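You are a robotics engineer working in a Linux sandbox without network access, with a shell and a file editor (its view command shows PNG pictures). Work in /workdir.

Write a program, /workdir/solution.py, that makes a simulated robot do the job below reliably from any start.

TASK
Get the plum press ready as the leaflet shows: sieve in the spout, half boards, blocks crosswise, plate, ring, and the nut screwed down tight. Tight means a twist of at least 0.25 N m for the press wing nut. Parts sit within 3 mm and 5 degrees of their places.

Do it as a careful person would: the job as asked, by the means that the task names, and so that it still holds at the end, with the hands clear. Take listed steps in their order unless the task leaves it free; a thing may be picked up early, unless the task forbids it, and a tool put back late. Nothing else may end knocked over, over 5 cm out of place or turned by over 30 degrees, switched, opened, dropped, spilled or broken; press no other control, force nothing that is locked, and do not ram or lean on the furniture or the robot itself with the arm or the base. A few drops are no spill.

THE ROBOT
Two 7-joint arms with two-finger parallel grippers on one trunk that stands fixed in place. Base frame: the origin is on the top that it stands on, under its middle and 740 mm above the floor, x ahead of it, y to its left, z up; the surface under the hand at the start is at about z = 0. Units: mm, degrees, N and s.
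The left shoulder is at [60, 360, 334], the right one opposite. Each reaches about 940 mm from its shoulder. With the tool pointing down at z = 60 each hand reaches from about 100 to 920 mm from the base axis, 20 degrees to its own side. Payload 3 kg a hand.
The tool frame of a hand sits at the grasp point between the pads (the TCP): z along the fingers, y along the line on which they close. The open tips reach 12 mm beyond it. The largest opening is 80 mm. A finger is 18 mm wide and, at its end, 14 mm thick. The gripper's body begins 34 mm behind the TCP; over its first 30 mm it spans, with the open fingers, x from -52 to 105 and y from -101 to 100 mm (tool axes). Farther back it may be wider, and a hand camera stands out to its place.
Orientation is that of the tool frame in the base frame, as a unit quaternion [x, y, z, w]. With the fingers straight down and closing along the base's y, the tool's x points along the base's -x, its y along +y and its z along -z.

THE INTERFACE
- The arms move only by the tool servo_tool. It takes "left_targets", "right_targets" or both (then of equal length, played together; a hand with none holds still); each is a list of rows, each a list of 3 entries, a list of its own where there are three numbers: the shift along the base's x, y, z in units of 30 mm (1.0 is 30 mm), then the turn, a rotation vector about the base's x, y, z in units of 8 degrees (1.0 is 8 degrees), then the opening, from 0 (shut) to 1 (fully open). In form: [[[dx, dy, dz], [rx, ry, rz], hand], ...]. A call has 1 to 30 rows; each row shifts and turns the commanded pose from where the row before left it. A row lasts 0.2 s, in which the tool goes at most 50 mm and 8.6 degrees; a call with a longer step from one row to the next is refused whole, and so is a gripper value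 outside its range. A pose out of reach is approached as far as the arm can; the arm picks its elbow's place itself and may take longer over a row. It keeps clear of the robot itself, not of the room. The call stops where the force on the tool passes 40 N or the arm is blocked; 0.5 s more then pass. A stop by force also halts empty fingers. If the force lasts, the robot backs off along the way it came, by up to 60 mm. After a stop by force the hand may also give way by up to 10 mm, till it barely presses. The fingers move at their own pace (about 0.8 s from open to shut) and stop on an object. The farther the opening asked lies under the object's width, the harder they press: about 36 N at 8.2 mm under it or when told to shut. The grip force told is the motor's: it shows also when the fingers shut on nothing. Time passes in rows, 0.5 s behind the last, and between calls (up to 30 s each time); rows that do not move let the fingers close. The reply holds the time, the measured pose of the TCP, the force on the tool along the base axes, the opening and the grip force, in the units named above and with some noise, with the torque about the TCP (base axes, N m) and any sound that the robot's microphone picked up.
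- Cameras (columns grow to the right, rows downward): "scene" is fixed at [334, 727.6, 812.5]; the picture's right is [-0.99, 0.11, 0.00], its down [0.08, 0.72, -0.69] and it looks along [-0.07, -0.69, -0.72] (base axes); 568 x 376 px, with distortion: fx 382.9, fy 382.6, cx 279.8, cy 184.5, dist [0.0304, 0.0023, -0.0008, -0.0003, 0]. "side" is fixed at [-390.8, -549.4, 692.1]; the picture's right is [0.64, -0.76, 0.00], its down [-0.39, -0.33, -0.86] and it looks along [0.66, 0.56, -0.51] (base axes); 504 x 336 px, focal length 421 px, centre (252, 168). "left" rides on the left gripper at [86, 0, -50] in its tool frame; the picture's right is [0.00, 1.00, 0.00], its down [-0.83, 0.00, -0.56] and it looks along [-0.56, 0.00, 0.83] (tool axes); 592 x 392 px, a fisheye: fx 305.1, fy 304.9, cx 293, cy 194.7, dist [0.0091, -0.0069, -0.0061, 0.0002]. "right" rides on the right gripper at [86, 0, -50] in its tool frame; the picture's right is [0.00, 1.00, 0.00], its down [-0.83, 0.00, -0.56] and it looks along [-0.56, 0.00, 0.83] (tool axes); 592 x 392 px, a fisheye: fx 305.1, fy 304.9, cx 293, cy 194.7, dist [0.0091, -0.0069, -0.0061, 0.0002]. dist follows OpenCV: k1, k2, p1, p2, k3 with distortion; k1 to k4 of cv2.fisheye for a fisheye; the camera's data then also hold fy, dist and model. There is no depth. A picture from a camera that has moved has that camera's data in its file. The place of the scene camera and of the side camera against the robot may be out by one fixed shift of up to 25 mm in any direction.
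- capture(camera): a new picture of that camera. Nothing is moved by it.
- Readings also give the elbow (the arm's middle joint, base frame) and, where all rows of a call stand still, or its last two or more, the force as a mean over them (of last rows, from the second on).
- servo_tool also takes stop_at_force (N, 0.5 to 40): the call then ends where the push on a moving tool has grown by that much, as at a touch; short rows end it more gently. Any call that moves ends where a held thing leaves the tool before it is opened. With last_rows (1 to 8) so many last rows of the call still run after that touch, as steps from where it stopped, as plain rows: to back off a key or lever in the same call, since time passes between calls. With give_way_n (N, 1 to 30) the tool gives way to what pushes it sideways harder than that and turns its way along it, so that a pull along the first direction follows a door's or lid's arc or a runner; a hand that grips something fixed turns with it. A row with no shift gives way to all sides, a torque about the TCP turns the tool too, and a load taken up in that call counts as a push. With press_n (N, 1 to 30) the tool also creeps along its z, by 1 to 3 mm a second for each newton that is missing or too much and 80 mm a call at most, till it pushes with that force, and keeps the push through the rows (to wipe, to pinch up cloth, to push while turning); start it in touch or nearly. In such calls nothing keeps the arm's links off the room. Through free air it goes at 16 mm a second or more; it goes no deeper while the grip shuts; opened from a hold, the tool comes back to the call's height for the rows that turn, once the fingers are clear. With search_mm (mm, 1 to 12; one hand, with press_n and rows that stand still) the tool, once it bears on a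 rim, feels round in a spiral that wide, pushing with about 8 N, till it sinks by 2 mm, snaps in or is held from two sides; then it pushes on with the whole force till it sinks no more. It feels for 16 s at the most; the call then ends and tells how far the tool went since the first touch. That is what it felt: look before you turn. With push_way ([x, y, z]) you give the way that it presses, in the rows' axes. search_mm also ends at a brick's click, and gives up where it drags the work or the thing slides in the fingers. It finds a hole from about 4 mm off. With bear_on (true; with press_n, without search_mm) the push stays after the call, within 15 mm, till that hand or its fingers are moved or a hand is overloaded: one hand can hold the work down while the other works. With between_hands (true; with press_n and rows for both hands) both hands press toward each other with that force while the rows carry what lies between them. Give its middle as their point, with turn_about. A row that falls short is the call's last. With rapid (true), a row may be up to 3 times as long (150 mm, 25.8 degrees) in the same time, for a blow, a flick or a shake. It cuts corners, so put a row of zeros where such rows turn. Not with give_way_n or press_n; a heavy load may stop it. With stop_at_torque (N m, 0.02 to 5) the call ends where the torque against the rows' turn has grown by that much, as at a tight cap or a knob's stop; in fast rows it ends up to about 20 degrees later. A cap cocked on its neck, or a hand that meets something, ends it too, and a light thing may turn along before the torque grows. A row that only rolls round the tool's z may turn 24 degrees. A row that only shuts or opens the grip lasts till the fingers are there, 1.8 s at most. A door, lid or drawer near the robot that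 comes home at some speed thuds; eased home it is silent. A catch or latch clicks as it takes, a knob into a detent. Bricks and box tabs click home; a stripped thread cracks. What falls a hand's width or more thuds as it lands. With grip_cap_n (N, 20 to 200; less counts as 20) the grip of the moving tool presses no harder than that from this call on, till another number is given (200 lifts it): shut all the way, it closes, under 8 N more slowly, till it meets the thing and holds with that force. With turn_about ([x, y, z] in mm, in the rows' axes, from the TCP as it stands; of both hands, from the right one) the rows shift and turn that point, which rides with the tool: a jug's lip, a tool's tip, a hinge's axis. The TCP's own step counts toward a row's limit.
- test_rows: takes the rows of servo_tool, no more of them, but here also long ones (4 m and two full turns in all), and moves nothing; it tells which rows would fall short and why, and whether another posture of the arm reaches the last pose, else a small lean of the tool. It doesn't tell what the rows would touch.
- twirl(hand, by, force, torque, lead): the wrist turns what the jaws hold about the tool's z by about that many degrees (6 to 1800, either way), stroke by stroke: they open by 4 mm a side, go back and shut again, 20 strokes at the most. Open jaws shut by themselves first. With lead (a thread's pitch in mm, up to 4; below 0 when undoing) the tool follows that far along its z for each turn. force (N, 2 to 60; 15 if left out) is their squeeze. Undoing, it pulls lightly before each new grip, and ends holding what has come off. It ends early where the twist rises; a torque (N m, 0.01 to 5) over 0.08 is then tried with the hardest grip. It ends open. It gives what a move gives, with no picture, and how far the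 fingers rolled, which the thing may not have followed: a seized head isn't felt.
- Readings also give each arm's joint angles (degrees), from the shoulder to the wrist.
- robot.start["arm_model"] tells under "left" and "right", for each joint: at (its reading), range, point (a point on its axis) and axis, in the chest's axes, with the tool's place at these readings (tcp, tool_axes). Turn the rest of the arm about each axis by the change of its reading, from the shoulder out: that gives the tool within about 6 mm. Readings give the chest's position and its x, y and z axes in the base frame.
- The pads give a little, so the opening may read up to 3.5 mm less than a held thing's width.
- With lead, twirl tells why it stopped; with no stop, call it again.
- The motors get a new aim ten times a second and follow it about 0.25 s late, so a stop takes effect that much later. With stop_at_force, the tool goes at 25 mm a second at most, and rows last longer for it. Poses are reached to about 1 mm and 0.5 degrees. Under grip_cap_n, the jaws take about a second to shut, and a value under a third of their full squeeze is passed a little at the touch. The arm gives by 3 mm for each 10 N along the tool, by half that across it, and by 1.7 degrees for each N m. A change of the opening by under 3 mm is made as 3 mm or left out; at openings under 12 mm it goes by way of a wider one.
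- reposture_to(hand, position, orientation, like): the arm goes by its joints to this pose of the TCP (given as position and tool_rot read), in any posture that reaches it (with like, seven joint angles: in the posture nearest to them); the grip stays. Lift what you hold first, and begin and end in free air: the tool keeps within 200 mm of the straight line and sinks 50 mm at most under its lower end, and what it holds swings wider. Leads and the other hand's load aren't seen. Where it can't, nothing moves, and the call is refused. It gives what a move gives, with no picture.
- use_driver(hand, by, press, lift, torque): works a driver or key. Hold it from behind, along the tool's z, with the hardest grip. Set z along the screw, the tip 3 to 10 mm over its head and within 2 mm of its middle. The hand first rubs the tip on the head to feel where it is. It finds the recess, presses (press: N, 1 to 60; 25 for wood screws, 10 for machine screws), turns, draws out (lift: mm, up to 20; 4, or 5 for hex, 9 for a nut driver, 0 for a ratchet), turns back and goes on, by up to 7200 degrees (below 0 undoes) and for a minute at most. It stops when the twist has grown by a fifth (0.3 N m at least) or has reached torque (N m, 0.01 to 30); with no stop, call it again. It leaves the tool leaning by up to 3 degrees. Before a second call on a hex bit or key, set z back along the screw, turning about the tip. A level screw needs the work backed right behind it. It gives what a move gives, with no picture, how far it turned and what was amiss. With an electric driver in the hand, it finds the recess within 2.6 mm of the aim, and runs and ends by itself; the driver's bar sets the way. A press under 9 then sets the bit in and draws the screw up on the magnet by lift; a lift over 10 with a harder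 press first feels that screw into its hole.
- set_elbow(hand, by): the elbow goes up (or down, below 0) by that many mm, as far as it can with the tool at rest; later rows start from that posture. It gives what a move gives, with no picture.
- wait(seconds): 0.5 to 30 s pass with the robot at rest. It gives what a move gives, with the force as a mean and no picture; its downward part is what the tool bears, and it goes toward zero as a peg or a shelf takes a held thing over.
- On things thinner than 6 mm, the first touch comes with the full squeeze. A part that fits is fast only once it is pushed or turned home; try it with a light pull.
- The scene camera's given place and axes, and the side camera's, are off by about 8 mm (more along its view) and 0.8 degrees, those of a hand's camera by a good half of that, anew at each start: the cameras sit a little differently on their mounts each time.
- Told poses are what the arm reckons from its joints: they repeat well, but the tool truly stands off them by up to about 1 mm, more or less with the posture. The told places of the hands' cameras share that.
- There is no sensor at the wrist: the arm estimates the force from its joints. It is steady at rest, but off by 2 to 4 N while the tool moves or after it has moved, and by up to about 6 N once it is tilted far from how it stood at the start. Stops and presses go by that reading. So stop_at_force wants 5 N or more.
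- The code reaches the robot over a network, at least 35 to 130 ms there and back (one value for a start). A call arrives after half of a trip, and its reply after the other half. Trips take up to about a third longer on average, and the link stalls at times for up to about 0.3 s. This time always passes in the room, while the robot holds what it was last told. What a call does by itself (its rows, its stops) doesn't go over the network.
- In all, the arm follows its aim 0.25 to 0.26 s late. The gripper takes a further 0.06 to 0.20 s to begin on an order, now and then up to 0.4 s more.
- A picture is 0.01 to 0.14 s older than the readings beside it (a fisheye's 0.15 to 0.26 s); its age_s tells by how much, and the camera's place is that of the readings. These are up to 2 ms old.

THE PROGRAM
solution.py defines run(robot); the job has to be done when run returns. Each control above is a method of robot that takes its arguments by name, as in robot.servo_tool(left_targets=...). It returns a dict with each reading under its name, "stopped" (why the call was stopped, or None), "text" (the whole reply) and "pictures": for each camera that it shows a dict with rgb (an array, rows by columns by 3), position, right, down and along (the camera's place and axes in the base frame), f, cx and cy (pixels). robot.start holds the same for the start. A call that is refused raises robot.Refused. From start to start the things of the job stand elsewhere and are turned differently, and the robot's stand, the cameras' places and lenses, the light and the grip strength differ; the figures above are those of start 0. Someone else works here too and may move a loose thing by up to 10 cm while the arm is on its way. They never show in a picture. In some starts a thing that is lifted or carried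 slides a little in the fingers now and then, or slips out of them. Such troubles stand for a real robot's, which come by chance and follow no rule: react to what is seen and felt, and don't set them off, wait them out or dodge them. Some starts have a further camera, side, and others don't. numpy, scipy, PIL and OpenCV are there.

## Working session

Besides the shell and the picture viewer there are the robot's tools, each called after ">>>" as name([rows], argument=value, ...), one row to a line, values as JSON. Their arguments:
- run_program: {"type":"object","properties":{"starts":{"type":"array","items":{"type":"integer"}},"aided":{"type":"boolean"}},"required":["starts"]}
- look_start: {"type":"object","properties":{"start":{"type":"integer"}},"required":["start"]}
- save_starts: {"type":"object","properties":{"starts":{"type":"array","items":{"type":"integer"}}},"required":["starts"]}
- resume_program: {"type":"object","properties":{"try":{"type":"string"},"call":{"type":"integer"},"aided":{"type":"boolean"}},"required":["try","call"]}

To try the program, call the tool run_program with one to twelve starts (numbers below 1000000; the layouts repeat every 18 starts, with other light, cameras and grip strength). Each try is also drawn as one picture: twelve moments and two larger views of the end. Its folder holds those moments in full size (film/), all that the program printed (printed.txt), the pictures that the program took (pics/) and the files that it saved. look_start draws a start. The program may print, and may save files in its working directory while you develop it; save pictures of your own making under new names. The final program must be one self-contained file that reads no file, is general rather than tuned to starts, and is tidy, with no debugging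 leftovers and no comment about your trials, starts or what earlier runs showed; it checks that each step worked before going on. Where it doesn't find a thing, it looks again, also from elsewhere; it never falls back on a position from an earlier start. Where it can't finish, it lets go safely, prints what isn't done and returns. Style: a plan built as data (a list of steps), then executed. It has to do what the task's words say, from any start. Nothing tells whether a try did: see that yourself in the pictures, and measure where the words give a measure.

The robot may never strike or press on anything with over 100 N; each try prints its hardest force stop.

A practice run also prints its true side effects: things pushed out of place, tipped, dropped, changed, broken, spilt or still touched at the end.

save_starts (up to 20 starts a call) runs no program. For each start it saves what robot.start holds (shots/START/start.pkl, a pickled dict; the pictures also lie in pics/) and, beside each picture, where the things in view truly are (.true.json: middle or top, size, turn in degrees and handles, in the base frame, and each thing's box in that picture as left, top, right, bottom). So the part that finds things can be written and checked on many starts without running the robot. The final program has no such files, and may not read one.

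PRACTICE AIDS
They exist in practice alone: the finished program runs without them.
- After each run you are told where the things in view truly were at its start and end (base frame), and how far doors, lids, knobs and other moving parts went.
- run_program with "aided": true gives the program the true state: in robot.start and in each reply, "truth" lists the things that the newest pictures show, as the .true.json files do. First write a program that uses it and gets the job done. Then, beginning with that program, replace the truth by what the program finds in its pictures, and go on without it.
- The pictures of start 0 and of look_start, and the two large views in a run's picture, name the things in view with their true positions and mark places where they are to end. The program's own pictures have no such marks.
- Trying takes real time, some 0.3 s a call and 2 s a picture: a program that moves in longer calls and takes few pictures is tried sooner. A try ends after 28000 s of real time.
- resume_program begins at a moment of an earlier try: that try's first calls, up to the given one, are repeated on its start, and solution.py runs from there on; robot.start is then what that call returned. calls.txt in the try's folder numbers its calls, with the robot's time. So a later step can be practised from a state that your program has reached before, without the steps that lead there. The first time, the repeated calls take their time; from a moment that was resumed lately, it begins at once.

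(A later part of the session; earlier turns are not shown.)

```bash
cd /workdir && awk '/STEP plate/{c++} c>=1' runs/030_start121/debug.txt | grep -v "travel\|fit press\|fit leaflet\|slide\|STOPPED.*force on\|ERROR b\|ERROR s\|fit b\|fit s" | cut -c1-150 | grep -v "fit .* in hand 0.[6-9].*[0-9] $" | head -90
```

```text
[655 915] STEP plate
[660 925]   jaws 49.0 -> 49.1 F [-0.3 -0.5  1.1]
[661 928]   REACH right [226. -11.  22.  11.  38.   0.] opening 49.0
[661 928]   GRASP 13.0 ('plate [ 281. -404.    9.] tilt 0', np.int64(36), np.float64(4.5))
[663 929]    fit plate  0.87 moved [0.8 1.3 0.9 0.  0.  0. ] at [ 281.9 -402.7   -0.8] pic 663 
[666 934]   jaws 0 -> 35.5 F [ 0.  -1.   3.2]
[669 936]    fit plate  0.88 moved [ 0.2  0.8  0.3  0.3 -0.4 -0. ] at [ 281.4 -401.7   43.9] pic 669 
[671 936]   SOUND ['heard: thud']
[671 939] DROPPED plate [ -68.6 -351.7  276. ]
[672 942] SETBACK Setback('the plate slipped out of the hand')
[672 942] STEP plate
[673 943]   INSPECT [ 281. -402.  286.] ['plate']
[676 948]   jaws 80.0 -> 80.0 F [ 0.  -0.4  1.8]
[694 959]   STRAY plate plate [ 283. -402.   10.] tilt 0 353 [([282.0, -402.0, 11.0], 0)]
[694 959]    fit nut  0.81 moved [1.5 2.  0.4 0.  0.  0.1] at [ 485.6 -230.7   -1. ]  pic 678
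[694 959]    fit plate  0.90 moved [-0.   0.  -0.2  0.   0.   0. ] at [ 283.2 -401.7   -0.7]  pic 678
[694 959]    fit ring  0.87 moved [1.  1.9 0.4 0.  0.  0. ] at [ 404.8 -397.9   -0.9]  pic 678
[696 968]   jaws 49.0 -> 49.1 F [-0.9  1.3  1.1]
[697 970]   REACH right [227. -11.  23.   9.  38.  -0.] opening 49.0
[697 970]   GRASP 13.0 ('plate [ 283. -402.   10.] tilt 0', np.int64(36), np.float64(4.0))
[699 971]    fit plate  0.87 moved [-0.1  0.   0.3  0.   0.   0. ] at [ 283.1 -401.6   -0.3] pic 699 
[702 975]   jaws 0 -> 35.5 F [-0.7 -0.7  2.4]
[705 978]    fit plate  0.89 moved [ 0.5  0.3 -0.7  0.3 -0.3  0. ] at [ 283.2 -401.3   44.3] pic 705 
[710 987]    fit plate  0.79 moved [ 0.6 -0.1  0.1 -0.3  0.1  0. ] at [350.7 -50.6 295. ] pic 710 
[713 989]    fit plate  0.73 moved [-0.1  0.  -0.1  0.   0.2  0. ] at [350.8 -49.6 294.8] pic 713 
[716 997]   jaws 43.5 -> 43.7 F [-0.5 -0.3  2.7]
[719 1000]    fit plate  0.79 moved [ 0.  -0.2  0.   0.4 -0.3  0. ] at [350.6 -49.3 233.3]  pic 719
[719 1000]   ERROR plate 0.8 [  0.1   0.4  -0.6   0.1  -0.2 150.2]
[719 1000] STEP ring
[723 1008]   jaws 47.0 -> 47.6 F [-0.1 -1.3  1.3]
[723 1008]   REACH right [343.  -6.  15.   6.  20.   0.] opening 47.0
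[723 1008]   GRASP 13.0 ('ring [ 405. -398.    4.] tilt 0', np.int64(34), np.float64(5.0))
[725 1010]    fit ring  0.83 moved [-0.4 -0.2  0.2  0.   0.   0. ] at [ 404.4 -398.1   -0.7] pic 725 
[728 1014]   jaws 0 -> 33.1 F [1.2 0.1 1.3]
[731 1017]    fit ring  0.74 moved [ 0.6  0.3 -0.7  0.2 -1.   0.1] at [ 404.8 -397.1   43.8] pic 731 
[733 1017]   SOUND ['heard: thud, thud']
[733 1022] DROPPED ring [ 36.4 -62.  294.6]
[734 1024] SETBACK Setback('the ring slipped out of the hand')
[734 1024] STEP ring
[735 1026]   INSPECT [350. -50.   0.] ['ring']
[738 1030]   jaws 80.0 -> 80.0 F [-1.4 -1.   0.1]
[756 1041]   STRAY ring ring [ 450. -271.    4.] tilt 0 36 [([450.0, -272.0, 5.0], 0)]
[756 1041]    fit plate  0.80 moved [-0.   0.4 -0.2  0.   0.   0. ] at [350.6 -49.  233.1]  pic 740
[756 1041]   ERROR plate 0.8 [  0.    0.3  -0.8   0.1  -0.2 150.2]
[756 1041]    fit nut  0.76 moved [ 2.6 -3.4 -0.2  0.   0.   8.4] at [ 488.2 -234.1   -1.3]  pic 740
[756 1041]    fit ring  0.82 moved [ 0.1 -0.3 -0.5  0.   0.   0. ] at [ 450.4 -271.2   -1.3]  pic 740
[758 1056]   jaws 47.0 -> 47.2 F [-1.6 -0.5 -0.5]
[760 1061]   REACH right [399.  13.  16.  19.  11.   0.] opening 46.96909815902819
[760 1061]   GRASP 13.0 ('ring [ 450. -271.    3.] tilt 0', np.float64(34.0), np.float64(19.9))
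[762 1062]    fit ring  0.83 moved [ 0.3 -0.6  0.6  0.   0.   0. ] at [ 450.7 -271.8   -0.7] pic 762 
[765 1066]   jaws 0 -> 32.8 F [1.1 0.4 1. ]
[768 1069]    fit ring  0.87 moved [ 0.2  0.3  0.4  0.8 -0.9  0. ] at [ 450.3 -271.7   44.4] pic 768 
[773 1076]    fit ring  0.65 moved [ 0.1 -0.3 -0.7 -0.5  0.1 -0. ] at [351.  -49.9 294. ] pic 773 
[776 1082]   jaws 40.8 -> 41.0 F [-0.7 -1.3  1.6]
[779 1085]    fit ring  0.72 moved [-0.1 -0.1  1.2  0.4 -0.2 -0. ] at [350.2 -50.5 255.1]  pic 779
[779 1085]   ERROR ring 1.0 [  -0.4   -0.8    0.2    0.7    0.6 -150. ]
[779 1085] STEP nut on the spindle
[783 1093]   jaws 71.0 -> 71.0 F [-0.2 -1.6  2.3]
[783 1093]   REACH right [446.  16.  19. -75.  38.   0.] opening 71.0
[783 1093]   GRASP 13.0 ('nut [ 488. -234.   11.] tilt 0', np.int64(58), np.float64(4.8))
[785 1094]    fit nut  0.61 moved [ 0.6 -0.6 -0.2  0.   0.   0.3] at [ 488.8 -234.8   -1.5] pic 785 
[788 1099]   jaws 0 -> 57.7 F [0.9 0.7 3.2]
[791 1102]    fit nut  0.66 moved [ 0.1  1.2  2.7 -1.8 -0.8  0.1] at [ 489.1 -233.8   45.4] pic 791 
[793 1102]   SOUND ['heard: thud']
[793 1105] DROPPED nut [ 135.3 -173.1  323.2]
[794 1107] SETBACK Setback('the nut slipped out of the hand')
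[794 1107] STEP nut on the spindle
[794 1107]   INSPECT [ 485. -223.  335.] ['nut']
[797 1114]   jaws 80.0 -> 80.0 F [-1.9 -1.2  1.3]
[815 1125]   STRAY nut nut [ 608. -205.   12.] tilt 0 72 [([607.0, -205.0, 12.0], 0)]
[815 1125]    fit nut  0.69 moved [ 0.1 -0.  -0.3  0.  -0.  -0. ] at [ 608.  -205.    -0.7]  pic 799
[815 1125]   INSPECT [350. -50.   0.] []
[835 1146]    fit ring  0.87 moved [ 0.3  0.5 -0.8  0.   0.   0. ] at [350.5 -50.  254.3]  pic 819
[835 1146]   ERROR ring 1.0 [  -0.3   -0.6   -0.6    0.7    0.6 -150.1]
[835 1146]    fit plate  0.81 moved [ 0. -0. -0.  0.  0.  0.] at [350.6 -49.  233. ]  pic 819
[835 1146]   ERROR plate 0.9 [ -0.1   0.4  -0.8   0.1  -0.2 150.2]
[835 1146]    fit nut  0.83 moved [-0.1 -0.4 -0.2 -0.   0.   0.1] at [ 608.  -205.3   -0.9]  pic 819
[837 1152]   jaws 71.0 -> 71.0 F [0.2 0.6 1.5]
[838 1155]   REACH right [563.  15.  17.  27.  10.  -0.] opening 71.0
[838 1155]   GRASP 13.0 ('nut [ 608. -205.   11.] tilt 0', np.int64(58), np.float64(4.2))
[840 1156]    fit nut  0.72 moved [ 0.6  0.5 -0.4 -0.   0.   0. ] at [ 608.6 -204.8   -1.3] pic 840 
[843 1161]   jaws 0 -> 57.7 F [-1.4 -0.5  2.2]
[846 1164]    fit nut  0.69 moved [-0.2 -0.3  0.6  0.2  0.2  0.2] at [ 608.5 -205.4   44.6] pic 846 
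[848 1164]   SOUND ['heard: thud']
[848 1164]   STOPPED servo_tool stopped in row 6 (right hand): the held thing left the tool; the commanded pose is now the measured one [('right', arr
[848 1166] SETBACK Setback('the nut slipped out of the hand')
[848 1166] STEP nut on the spindle
[849 1168]   INSPECT [ 609. -205.  279.] ['nut']
[853 1176]   jaws 80.0 -> 80.0 F [1.3 1.8 1.1]
[871 1187]   STRAY nut nut [ 607. -211.   12.] tilt 0 69 [([606.0, -211.0, 12.0], 0)]
```

```bash
cd /workdir && grep -B9 -A3 "met something above" runs/030_start115/debug.txt | cut -c1-200; echo; grep -B5 -A2 "STOPPED.*near the robot" runs/030_start115/debug.txt | cut -c1-300; echo; grep -B6 -A4 "held up: None" runs/030_start117/debug.txt | cut -c1-240; cat runs/030*/debug.txt | grep -c ELBOW;  cat runs/030*/debug.txt | grep ELBOW | cut -c1-150 | awk 'NR%6==0' | head -20
```

```text
[331 443]   jaws 0 -> 23.2 F [0.7 0.2 4. ]
[334 445]    fit block  0.87 moved [ 0.3 -0.  -0.6 -0.2  0.6  0.4] at [277.5 335.9  44.3] pic 334 
[336 463]   travel left [264.  24.  68.   6.  34.   0.] err [ 0.4  0.   0.6 -0.3 -0.  -0.1] q [-13.   8. -11. 157.   5.  50.   0.]
[336 463]   REACH left [264.  24.  23.   6.  34.   0.] opening None
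[338 464]    fit block  0.80 moved [  6.6   3.8  12.9  11.7 -20.7   0. ] at [346.9 493.1  58.3] pic 338 best of 235
[340 469]   STOPPED servo_tool stopped in row 4 (left hand): the force on the tool changed by as much as was asked; the commanded pose now lies on the row's line, as far along as the tool got [('left'
[340 470]   slide left err [-0.3  0.5 12.2  0.3 -0.4  0.1] F [-1.2 -0.1  3. ] w 23.5 stopped in row 4 (left hand): the force on the tool changed by as much as was asked; the commanded pose now lies on
[341 470]   STOPPED servo_tool stopped in row 1 (left hand): the force on the tool changed by as much as was asked; the commanded pose now lies on the row's line, as far along as the tool got [('left'
[341 471]   slide left err [-0.3  0.4 11.7  0.2 -0.3  0.2] F [-1.   0.6  3.1] w 23.5 stopped in row 1 (left hand): the force on the tool changed by as much as was asked; the commanded pose now lies on
[342 473] SETBACK Setback('the block met something above the table')
[342 473] STEP layer 2, block 2
[342 473]   SET_ASIDE False
[342 473]   MEETINGS 0 []

[448 647]   slide right err [ 1.4  0.9  3.5  0.1 -0.   0.2] F [-0.8  1.1  0.9] w 79.9 stopped in row 8 (right hand): the force on the tool changed by as much as was asked; the commanded pose now lies on the row's line, as far along as the tool got
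[449 651]   slide right err [-0.4  1.  -0.8  0.6 -0.5  0. ] F [-0.3  1.2  7.4] w 79.9 None
[450 652] SETBACK Setback('the block had to be drawn into the open')
[450 652] STEP layer 3, block 1
[454 662]   travel right [272.  -6. 400.   6.  20.   0.] err [-0.5  0.4  0.1 -0.   0.  -0.2] q [-10. -39.   4. 142.   0.  97.  -7.]
[458 674]   STOPPED servo_tool stopped in row 14 (left hand): the arm was blocked (arm near the robot's body); the commanded pose is now the measured one [('left', array([144., 173.,  83.]), array([ 56.,  -3.,  31., 172., -43.,  49., -13.]))]
[461 681] SETBACK Setback("the left arm was held up: stopped in row 14 (left hand): the arm was blocked (arm near the robot's body); the commanded pose is now the measured one")
[461 681] STEP layer 3, block 1
[463 681]   STOPPED servo_tool stopped in row 7 (left hand): the arm was blocked (arm near the robot's body); the commanded pose is now the measured one [('left', array([145., 173.,  84.]), array([ 55.,  -4.,  32., 172., -42.,  49., -14.]))]
[465 687] SETBACK Setback("the left arm was held up: stopped in row 7 (left hand): the arm was blocked (arm near the robot's body); the commanded pose is now the measured one")
[465 687] STEP layer 3, block 1

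[598 861]   STOPPED servo_tool stopped in row 7 (right hand): the force on the tool changed by as much as was asked; the commanded pose now lies on the row's line, as far along as the tool got [('right', array([208.,  33.,  43.]), array([ 5
[598 863]   slide right err [ 0.7  0.2  7.1  0.1 -0.   0.1] F [-0.7 -0.8  2.3] w 80.0 stopped in row 7 (right hand): the force on the tool changed by as much as was asked; the commanded pose now lies on the row's line, as far along as the t
[599 868]   slide right err [ 0.3  0.7 -0.7 -0.1 -0.7 -0.3] F [-0.9 -2.3  9.7] w 79.7 None
[600 871] SETBACK Setback('the block had to be drawn into the open')
[600 871] STEP layer 3, block 1
[606 888]   ELBOW right [ 22.  61.  72.  87. -41. 113.  18.] -> [ 50.  35.  27.  90. -13. 100.  -3.] [ 0.  -0.2  0.1] t: 889.5
[606 890] SETBACK Setback('the right arm was held up: None')
[606 890] STEP layer 3, block 1
[610 900]   travel right [355. -40. 400.  40.  20.   0.] err [-0.1  0.8  0.3  0.1 -0.1  0.1] q [-11. -28. -19. 133. -18.  92. -25.]
[612 901]   jaws 37.0 -> 37.1 F [ 0.3  0.9 -0.1]
[613 905]   travel left [289. -44.  68. 100.  52.  -1.] err [-0.7 -0.3 -0.4  0.   0.1  0.1] q [  2.  10.  18. 162.  71.  51.  10.]
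21
[268 351]   ELBOW right [ 50. -40. -28. 143. -23.  68.  35.] -> [ 28. -36.  -9. 144.  -9.  64.  23.] [ 0.1  0.5 -0.2] t: 352.5
[226 261]   ELBOW right [ 20. -40.  30. 147.   7. 102. -22.] -> [ 37. -36.  16. 147.   2. 101. -13.] [ 0.3 -0.1 -0.2] t: 262.4
[392 542]   ELBOW left [ 43. -42. -47. 151.   8. 105.  45.] -> [ -4. -28.  -3. 149.  19. 112.  22.] [0.  0.2 0.2] t: 543.3
```

```bash
cd /workdir && ls && wc -l src/*
```

```text
dev
pics
runs
shots
solution.py
src
start0
tmp
  258 src/a_geometry.py
  144 src/b_shapes.py
  363 src/c_vision.py
  317 src/d_motion.py
  152 src/e_holds.py
  604 src/f_task.py
 1838 total
```

```bash
cd /workdir && python dev/build.py solution.py && wc solution.py && cat src/a_geometry.py src/b_shapes.py
```

```text
 1838 11014 89188 solution.py
"""Gets the plum press ready: sieve, half boards, crossed blocks, plate, ring and a tight nut.

Everything is found with the hand cameras, by fitting the edges of solid models to the pictures.
The same models keep the hands clear of things.  Units: mm, degrees, N.  Poses are 4x4 matrices.
"""
from collections import Counter
from contextlib import suppress
from dataclasses import dataclass
from functools import cached_property, lru_cache
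from itertools import compress, islice, product

import cv2
import numpy as np
from scipy.spatial import KDTree
from scipy.spatial.transform import Rotation

# ---------------------------------------------------------------- geometry


def pose(at=(0, 0, 0), yaw=0.0, tilt=0.0, roll=0.0):
    """A pose, or a stack of them."""
    angles = np.stack(np.broadcast_arrays(yaw, tilt, roll), -1)
    frame = np.zeros((*np.broadcast_shapes(angles.shape[:-1], np.shape(at)[:-1]), 4, 4))
    frame[..., :3, :3] = Rotation.from_euler("ZYX", angles, degrees=True).as_matrix()
    frame[..., :3, 3], frame[..., 3, 3] = at, 1
    return frame


def twist(six):
    """The pose given by a shift and a rotation vector, or a stack of them."""
    six = np.asarray(six, float)
    frame = pose(six[..., :3])
    frame[..., :3, :3] = Rotation.from_rotvec(six[..., 3:], degrees=True).as_matrix()
    return frame


def between(a, b):
    """Shift and rotation vector, in the base's axes, that lead from pose a to pose b."""
    turn = Rotation.from_matrix(b[:3, :3] @ a[:3, :3].T).as_rotvec(degrees=True)
    return b[:3, 3] - a[:3, 3], turn


def apart(a, b):
    """How far two poses are from each other, with a degree counted as 2 mm."""
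    shift, turn = between(a, b)
    return max(norm(shift), 2 * norm(turn))


def shifted(frame, x=0.0, y=0.0, z=0.0):
    return pose((x, y, z)) @ frame


def put(frame, points):
    """The points as the frame, or each of a stack of frames, carries them."""
    shift = frame[:3, 3] if frame.ndim == 2 else frame[:, None, :3, 3]
    return points @ np.swapaxes(frame[..., :3, :3], -1, -2) + shift


def norm(v):
    return np.linalg.norm(v, axis=-1)


def dot(a, b):
    return (a * b).sum(-1)


def unit(v):
    return v / (norm(v)[..., None] + 1e-12)


def bearing(v):
    return np.degrees(np.arctan2(v[..., 1], v[..., 0]))


def wrap(angle, middle=0.0):
    return (angle - middle + 180) % 360 - 180 + middle


def arc(radius, start, end, count):
    a = np.radians(np.linspace(start, end, count))
    return radius * np.c_[np.cos(a), np.sin(a)]


def rect(x0, x1, y0, y1, yaw=0.0):
    return np.array([[x0, y0], [x1, y0], [x1, y1], [x0, y1]]) @ pose(yaw=yaw)[:2, :2].T


inv = np.linalg.inv
UP = np.array([0.0, 0.0, 1.0])
FAR = 60.0  # gaps wider than this are all alike


class Prism:
    """Closed outlines drawn out along z.  `show` names the edges that can be seen:
    t(op), b(ottom), u(pright)."""

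    def __init__(self, loops, bottom, top, frame=None, show="tbu"):
        self.loops = [np.array(loop, float) for loop in loops]
        self.bottom, self.top, self.show = bottom, top, show
        self.frame = np.eye(4) if frame is None else frame
        self.back = inv(self.frame)
        self.corners = np.vstack(self.loops)
        self.sides = np.vstack([np.roll(loop, -1, 0) - loop for loop in self.loops])
        self.low = np.r_[self.corners.min(0), bottom]
        self.high = np.r_[self.corners.max(0), top]

    def crossings(self, start, way):
        """For rays in the plane: how far along each side is met, and whether it is met."""
        wx, wy = self.corners[:, 0] - start[:, :1], self.corners[:, 1] - start[:, 1:2]
        ex, ey = self.sides.T
        det = way[:, :1] * ey - way[:, 1:2] * ex + 1e-15
        on_side = (wx * way[:, 1:2] - wy * way[:, :1]) / det
        return (wx * ey - wy * ex) / det, (on_side >= 0) & (on_side < 1)

    def hides(self, points, eye):
        points = put(self.back, points)
        way = put(self.back, eye) - points + 1e-7
        a, b = (self.low - points) / way, (self.high - points) / way
        enter = np.maximum(np.minimum(a, b).max(1) - 1e-6, 0)
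        leave = np.minimum(np.maximum(a, b).min(1) + 1e-6, 1)
        hidden = leave > enter
        along, met = self.crossings(points[hidden], way[hidden])
        met &= along > enter[hidden, None]
        hidden[hidden] = (met.sum(1) % 2 == 1) | (met & (along < leave[hidden, None])).any(1)
        return hidden

    def flat_distance(self, xy):
        w = xy[:, None] - self.corners
        share = np.clip(dot(w, self.sides) / (self.sides ** 2).sum(1), 0, 1)
        along, met = self.crossings(xy, np.array([[0.8, 0.6001]]))
        inside = (met & (along > 0)).sum(1) % 2
        return norm(w - share[..., None] * self.sides).min(1) * (1 - 2 * inside)

    def distance(self, points, exact_within):
        """Signed distance; that of the bounding box where this is large anyway."""
        points = put(self.back, points)
        beyond = np.maximum(self.low - points, points - self.high)
        gap = norm(np.maximum(beyond, 0))
        near = gap < exact_within
        both = np.c_[self.flat_distance(points[near, :2]), beyond[near, 2]]
        gap[near] = norm(np.maximum(both, 0)) + np.minimum(both.max(1), 0)
        return gap

    def edges(self, step):
        """Points on the edges: place, direction and the normals of the two faces."""
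        def spread(length):
            count = max(1, round(length / step))
            return (np.arange(count) + 0.5) / count

        rows = []
        for loop in self.loops:
            sides = np.roll(loop, -1, 0) - loop
            way = np.c_[unit(sides), np.zeros(len(loop))]
            out = np.cross(way, UP)
            for i, corner in enumerate(loop):
                for mark, z, face in (("t", self.top, UP), ("b", self.bottom, -UP)):
                    if mark in self.show:
                        rows += [[[*(corner + s * sides[i]), z], way[i], out[i], face]
                                 for s in spread(norm(sides[i]))]
                if "u" in self.show and np.cross(way[i - 1], way[i])[2] > 0:
                    rows += [[[*corner, self.bottom + s * (self.top - self.bottom)], UP, out[i - 1], out[i]]
                             for s in spread(self.top - self.bottom)]
        rows = np.array(rows, float).reshape(-1, 4, 3) @ self.frame[:3, :3].T
        rows[:, 0] += self.frame[:3, 3]
        return rows


class Tube(Prism):
    def __init__(self, radius, bore, bottom, top, at=(0, 0), show="tbu"):
        count = int(24 + 0.6 * radius)
        loops = [arc(radius, 0, 360, count)[:-1]] + [arc(bore, 360, 0, count)[:-1]] * (bore > 0)
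        super().__init__(loops, bottom, top, pose((*at, 0)), show)
        self.radius, self.bore = radius, bore or -FAR

    def flat_distance(self, xy):
        return np.maximum(norm(xy) - self.radius, self.bore - norm(xy))


class Shape:
    """A solid made of prisms, with the points of its outer edges."""

    def __init__(self, prisms, step=3.0):
        self.prisms = prisms
        rows = np.vstack([prism.edges(step) for prism in prisms])
        rounded = dot(rows[:, 2], rows[:, 3]) > 0.9
        keep = np.ones(len(rows), bool)
        for a, b in ((1, 1), (1, -1), (-1, 1)):
            beside = rows[:, 0] + 0.3 * (a * rows[:, 2] + b * rows[:, 3])
            keep &= (self.distance(beside) > 0) | (rounded & (a != b))
        self.points, self.ways, self.face_a, self.face_b = rows[keep].transpose(1, 0, 2)
        self.rounded = rounded[keep]
        self.outline = np.c_[self.points, np.zeros(keep.sum())][::2]  # as balls of no size
        hull = np.vstack([put(p.frame, np.array(list(product(*zip(p.low, p.high))))) for p in prisms])
        self.low, self.high = hull.min(0), hull.max(0)
        self.middle = (self.low + self.high) / 2

    def distance(self, points, exact_within=FAR):
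        return np.min([prism.distance(points, exact_within) for prism in self.prisms], 0)

    def hides(self, points, eye):
        return np.any([prism.hides(points, eye) for prism in self.prisms], 0)

    def lattice(self, margin, step):
        axes = [np.arange(a - margin, b + margin + step, step) for a, b in zip(self.low, self.high)]
        return np.stack(np.meshgrid(*axes, indexing="ij"), -1)

    @cached_property
    def skin(self):
        """Points all over the surface."""
        points = self.lattice(0.5, 2).reshape(-1, 3)
        points = points[np.abs(self.distance(points)) < 1]
        gap = self.distance(points)
        outward = unit(np.stack([self.distance(points + 0.01 * axis) - gap for axis in np.eye(3)], 1))
        return np.vstack([self.points, points - gap[:, None] * outward])

    @cached_property
    def edge_table(self):
        return KDTree(self.points).query(self.lattice(20, 1))[1]

    def nearest_edge(self, points):
        cells = np.clip(np.round(points - self.low + 20).astype(int), 0, np.array(self.edge_table.shape) - 1)
        return self.edge_table[tuple(np.moveaxis(cells, -1, 0))]

    def visible(self, eye):
        """Indices of the edge points that show from the eye."""
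        to_eye = unit(eye - self.points)
        a, b = dot(to_eye, self.face_a), dot(to_eye, self.face_b)
        facing = np.where(self.rounded, a * b < 0, np.maximum(a, b) > 0)
        index = np.flatnonzero(facing & (np.abs(dot(to_eye, self.ways)) < 0.93))
        return index[~self.hides((self.points + 0.3 * (self.face_a + self.face_b))[index], eye)]


@dataclass(eq=False)
class Body:
    shape: Shape
    pose: np.ndarray

    @property
    def middle(self):
        return put(self.pose, self.shape.middle)

    @property
    def points(self):
        return put(self.pose, self.shape.points)

    def hides(self, points, eye):
        back = inv(self.pose)
        return self.shape.hides(put(back, points), put(back, eye))

    def distance(self, points, radius=0.0):
        """The gaps between balls of this radius and the body; the wider ones are told short."""
        points = put(inv(self.pose), points)
        gap = norm(np.maximum(np.maximum(self.shape.low - points, points - self.shape.high), 0))
        near = gap < FAR + radius
        gap[near] = self.shape.distance(points[near], 30 + np.broadcast_to(radius, len(points))[near])
        return gap - radius


# ---------------------------------------------------------------- the things

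SPOUT, SPOUT_TOP, RIM, PLUMS, SPINDLE_TOP = -116.8, 102.0, 174.3, 164.0, 280.6

STAVES = Prism([rect(62, 70.8, -7.15, 7.15, 90 + k * 360 / 22) for k in range(22)], 160, RIM, show="t")
PRESS = Shape([  # the spindle is the z axis, the spout lies toward -x
    STAVES,
    Tube(72.5, 62, 90, RIM - 8, show=""),
    Tube(62, 0, 90, PLUMS, show=""),
    Prism([rect(52, 62, -1.5, 1.5, yaw) for yaw in (90, -90)], PLUMS, RIM, show=""),
    Tube(95.6, 90.5, 80, SPOUT_TOP, show="t"),
    Tube(91, 0, 78, 90, show=""),
    Tube(24, 19.2, 65, SPOUT_TOP, (SPOUT, 0), "tu"),
    Tube(34, 0, 0, 52, (SPOUT, 0), ""),
    Tube(7, 0, PLUMS, SPINDLE_TOP - 3, show="tu"),
    Tube(4, 0, SPINDLE_TOP - 3, SPINDLE_TOP, show=""),
    *[Prism([[(78, 80), (78, 60), (98, 12), (98, 0), (129, 0), (129, 16), (116, 20), (96, 80)]],
            -15, 15, pose(yaw=yaw, roll=90), "") for yaw in (0, 120, -120)],
])
LEAFLET = Shape([Prism([[(0, 0), (193, 0), (134, 265)]], -210, 210, pose(roll=90))], 12)
MAST = Shape([
    Tube(47, 0, 0, 85),
    Prism([rect(-85, 75, -29, 29)], 85, 108),
    Prism([rect(-20, 20, -20, 20)], 0, 800, pose((-10, 0, 100), tilt=-10)),
], 30)
WALLS = Shape([Prism([rect(470, 500, -800, 800), rect(-600, 460, -800, -770)], 0, 1200)], 200)  # from the press
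ARM_FOOT = Shape([Tube(72, 0, 0, 420), Prism([rect(-150, 40, -98, 98)], 0, 20)], 30)

SIEVE = Shape([Tube(22, 14, 18, 29), Tube(15.7, 0, 0, 18, show="bu")], 2)
BOARD = Shape([
    Prism([np.vstack([arc(60, -87.1, 87.1, 40), arc(9, 70.5, -70.5, 7)])], 0, 14),
    Prism([rect(30, 43, -18, 18)], 14, 28),
])
BLOCK = Shape([Prism([[(-52, 0), (52, 0), (52, 22), (46, 22), (46, 17), (18, 17), (18, 22),
                       (-18, 22), (-18, 17), (-46, 17), (-46, 22), (-52, 22)]], -12, 12, pose(roll=90))])
PLATE = Shape([Tube(45, 8, 0, 7), Tube(18, 8, 7, 21)])
RING = Shape([Tube(17, 8.5, 0, 9)], 2)
NUT = Shape([Tube(15, 7.5, 0, 24), Prism([rect(13.5, 29, -4.75, 4.75, 90 * k) for k in range(4)], 8, 23)], 2)


@dataclass(frozen=True)
class Grip:
    """A way to take a part, in its frame: the jaws close across one of the `headings` at `spot`,
    where the lowest corner of the fingers comes to lie, or `along` further toward the heading."""
    spot: tuple
    width: float
    headings: tuple = (0,)
    alongs: tuple = (0,)
    tilts: tuple = (0, 10, 20, 30, 38, 45, 52, -15, -30)


@dataclass(frozen=True)
class Kind:
    name: str
    shape: Shape
    colour: str
    count: int
    period: int  # the turn about its own z after which it looks the same; 0 if it is round
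    sharp: float  # the share of its edges that a picture shows at the least
    grips: tuple
    rolls: tuple = (0, 180)  # the turns about its own x after which it looks much the same from above


KINDS = {kind.name: kind for kind in (
    Kind("sieve", SIEVE, "warm", 1, 0, 0.8, (Grip((0, 0, 19.5), 44),)),
    Kind("board", BOARD, "warm", 2, 360, 0.72, (Grip((36.5, 0, 16), 14, (90, -90), (0, 4, 8, 13)),
                                                Grip((36.5, 0, 16), 38, (0, 180)))),
    Kind("block", BLOCK, "warm", 6, 180, 0.8, (Grip((0, 0, 8), 24, (0,), (0, 14, 22.5, 27, 35, 42)),), (0, 90, 180, 270)),
    Kind("plate", PLATE, "red", 1, 0, 0.72, (Grip((0, 0, 8.5), 36),)),
    Kind("ring", RING, "warm", 1, 0, 0.58, (Grip((0, 0, 1.5), 34, tilts=(0, 10, 20, 30, 40, -15)),), (0,)),
    Kind("nut", NUT, "dark", 1, 90, 0.58, (Grip((0, 0, 5), 58),)),
)}


@dataclass(eq=False)
class Part(Body):
    kind: Kind

    def at(self, frame):
        return Part(self.shape, frame, self.kind)

    @property
    def flat(self):
        """Whether it lies with a face on the table."""
        return np.abs(self.pose[2, :3]).max() > 0.9999 and self.middle[2] < 60

    @property
    def upright(self):
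        return self.pose[2, 2] > 0.99

    def rolled(self, angle):
        middle = self.shape.middle
        return self.pose @ pose(middle, roll=angle) @ pose(-middle)

    def doubt(self, mm, degrees, free=True):
        """So much slack in each freedom that it has."""
        tilt, spin = degrees * free, degrees * bool(self.kind.period or abs(self.pose[2, 2]) < 0.9)
        return [mm, mm, mm if free else 1, tilt, tilt, spin]


# The gripper, in its tool frame.
DOWN = pose(tilt=180)
CAMERA = pose((86, 0, -50), yaw=90, roll=-34.24)


@lru_cache(maxsize=None)
def gripper(opening):
    w = opening / 2
    finger = [(w, 12), (w, -7), (w + 10, -22), (w + 10, -35), (w + 26, -35), (w + 26, -24), (w + 14, -6), (w + 14, 12)]
    return Shape([
        *[Prism([finger], -9, 9, pose(yaw=yaw, roll=90)) for yaw in (90, -90)],
        Prism([[(-19, -34), (-26, -100), (26, -100), (19, -34)]], -101, 101, pose(roll=90)),
    ], 4)


FITTINGS = [Prism([rect(-52, -20, -18, 18)], -79, -44), Prism([rect(-12.5, 12.5, -12.5, 12.5)], -29, -4, CAMERA)]


@lru_cache(maxsize=None)
def hand(opening):
    """The gripper with its camera and wrist, as the other hand has to go round it."""
    return Shape([*gripper(opening).prisms, *FITTINGS, Prism([rect(20, 100, -10, 10)], -76, -54),
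                  Prism([rect(-32, 32, -102, 102)], -150, -100), Tube(50, 0, -290, -150)], 20)


def ball_line(a, b, radius, count):
    return np.c_[np.linspace(a, b, count), np.full(count, radius)]


HAND_BALLS = np.vstack([
    *[np.c_[shape.points, np.zeros(len(shape.points))] for shape in (gripper(40), Shape(FITTINGS, 6))],
    ball_line((0, -82, -53), (0, 82, -53), 19, 15), ball_line((0, -76, -80), (0, 76, -80), 25, 11),
    ball_line((0, -70, -118), (0, 70, -118), 32, 8), ball_line((0, 0, -150), (0, 0, -230), 48, 4),
    ball_line((-36, 0, -60), (-36, 0, -64), 16, 2), ball_line((20, 0, -66), (95, 0, -64), 10, 9),
])


def hand_balls(opening):
    """The hand with its camera and wrist as rows of x, y, z and radius; a stack of them for many openings."""
    x, y, z, _ = HAND_BALLS.T
    spread = np.outer(np.sign(y) * (np.abs(x) < 10) * (z > -33.5), [0, 1, 0, 0])
    return HAND_BALLS + np.multiply.outer((opening - 40) / 2, spread)
```

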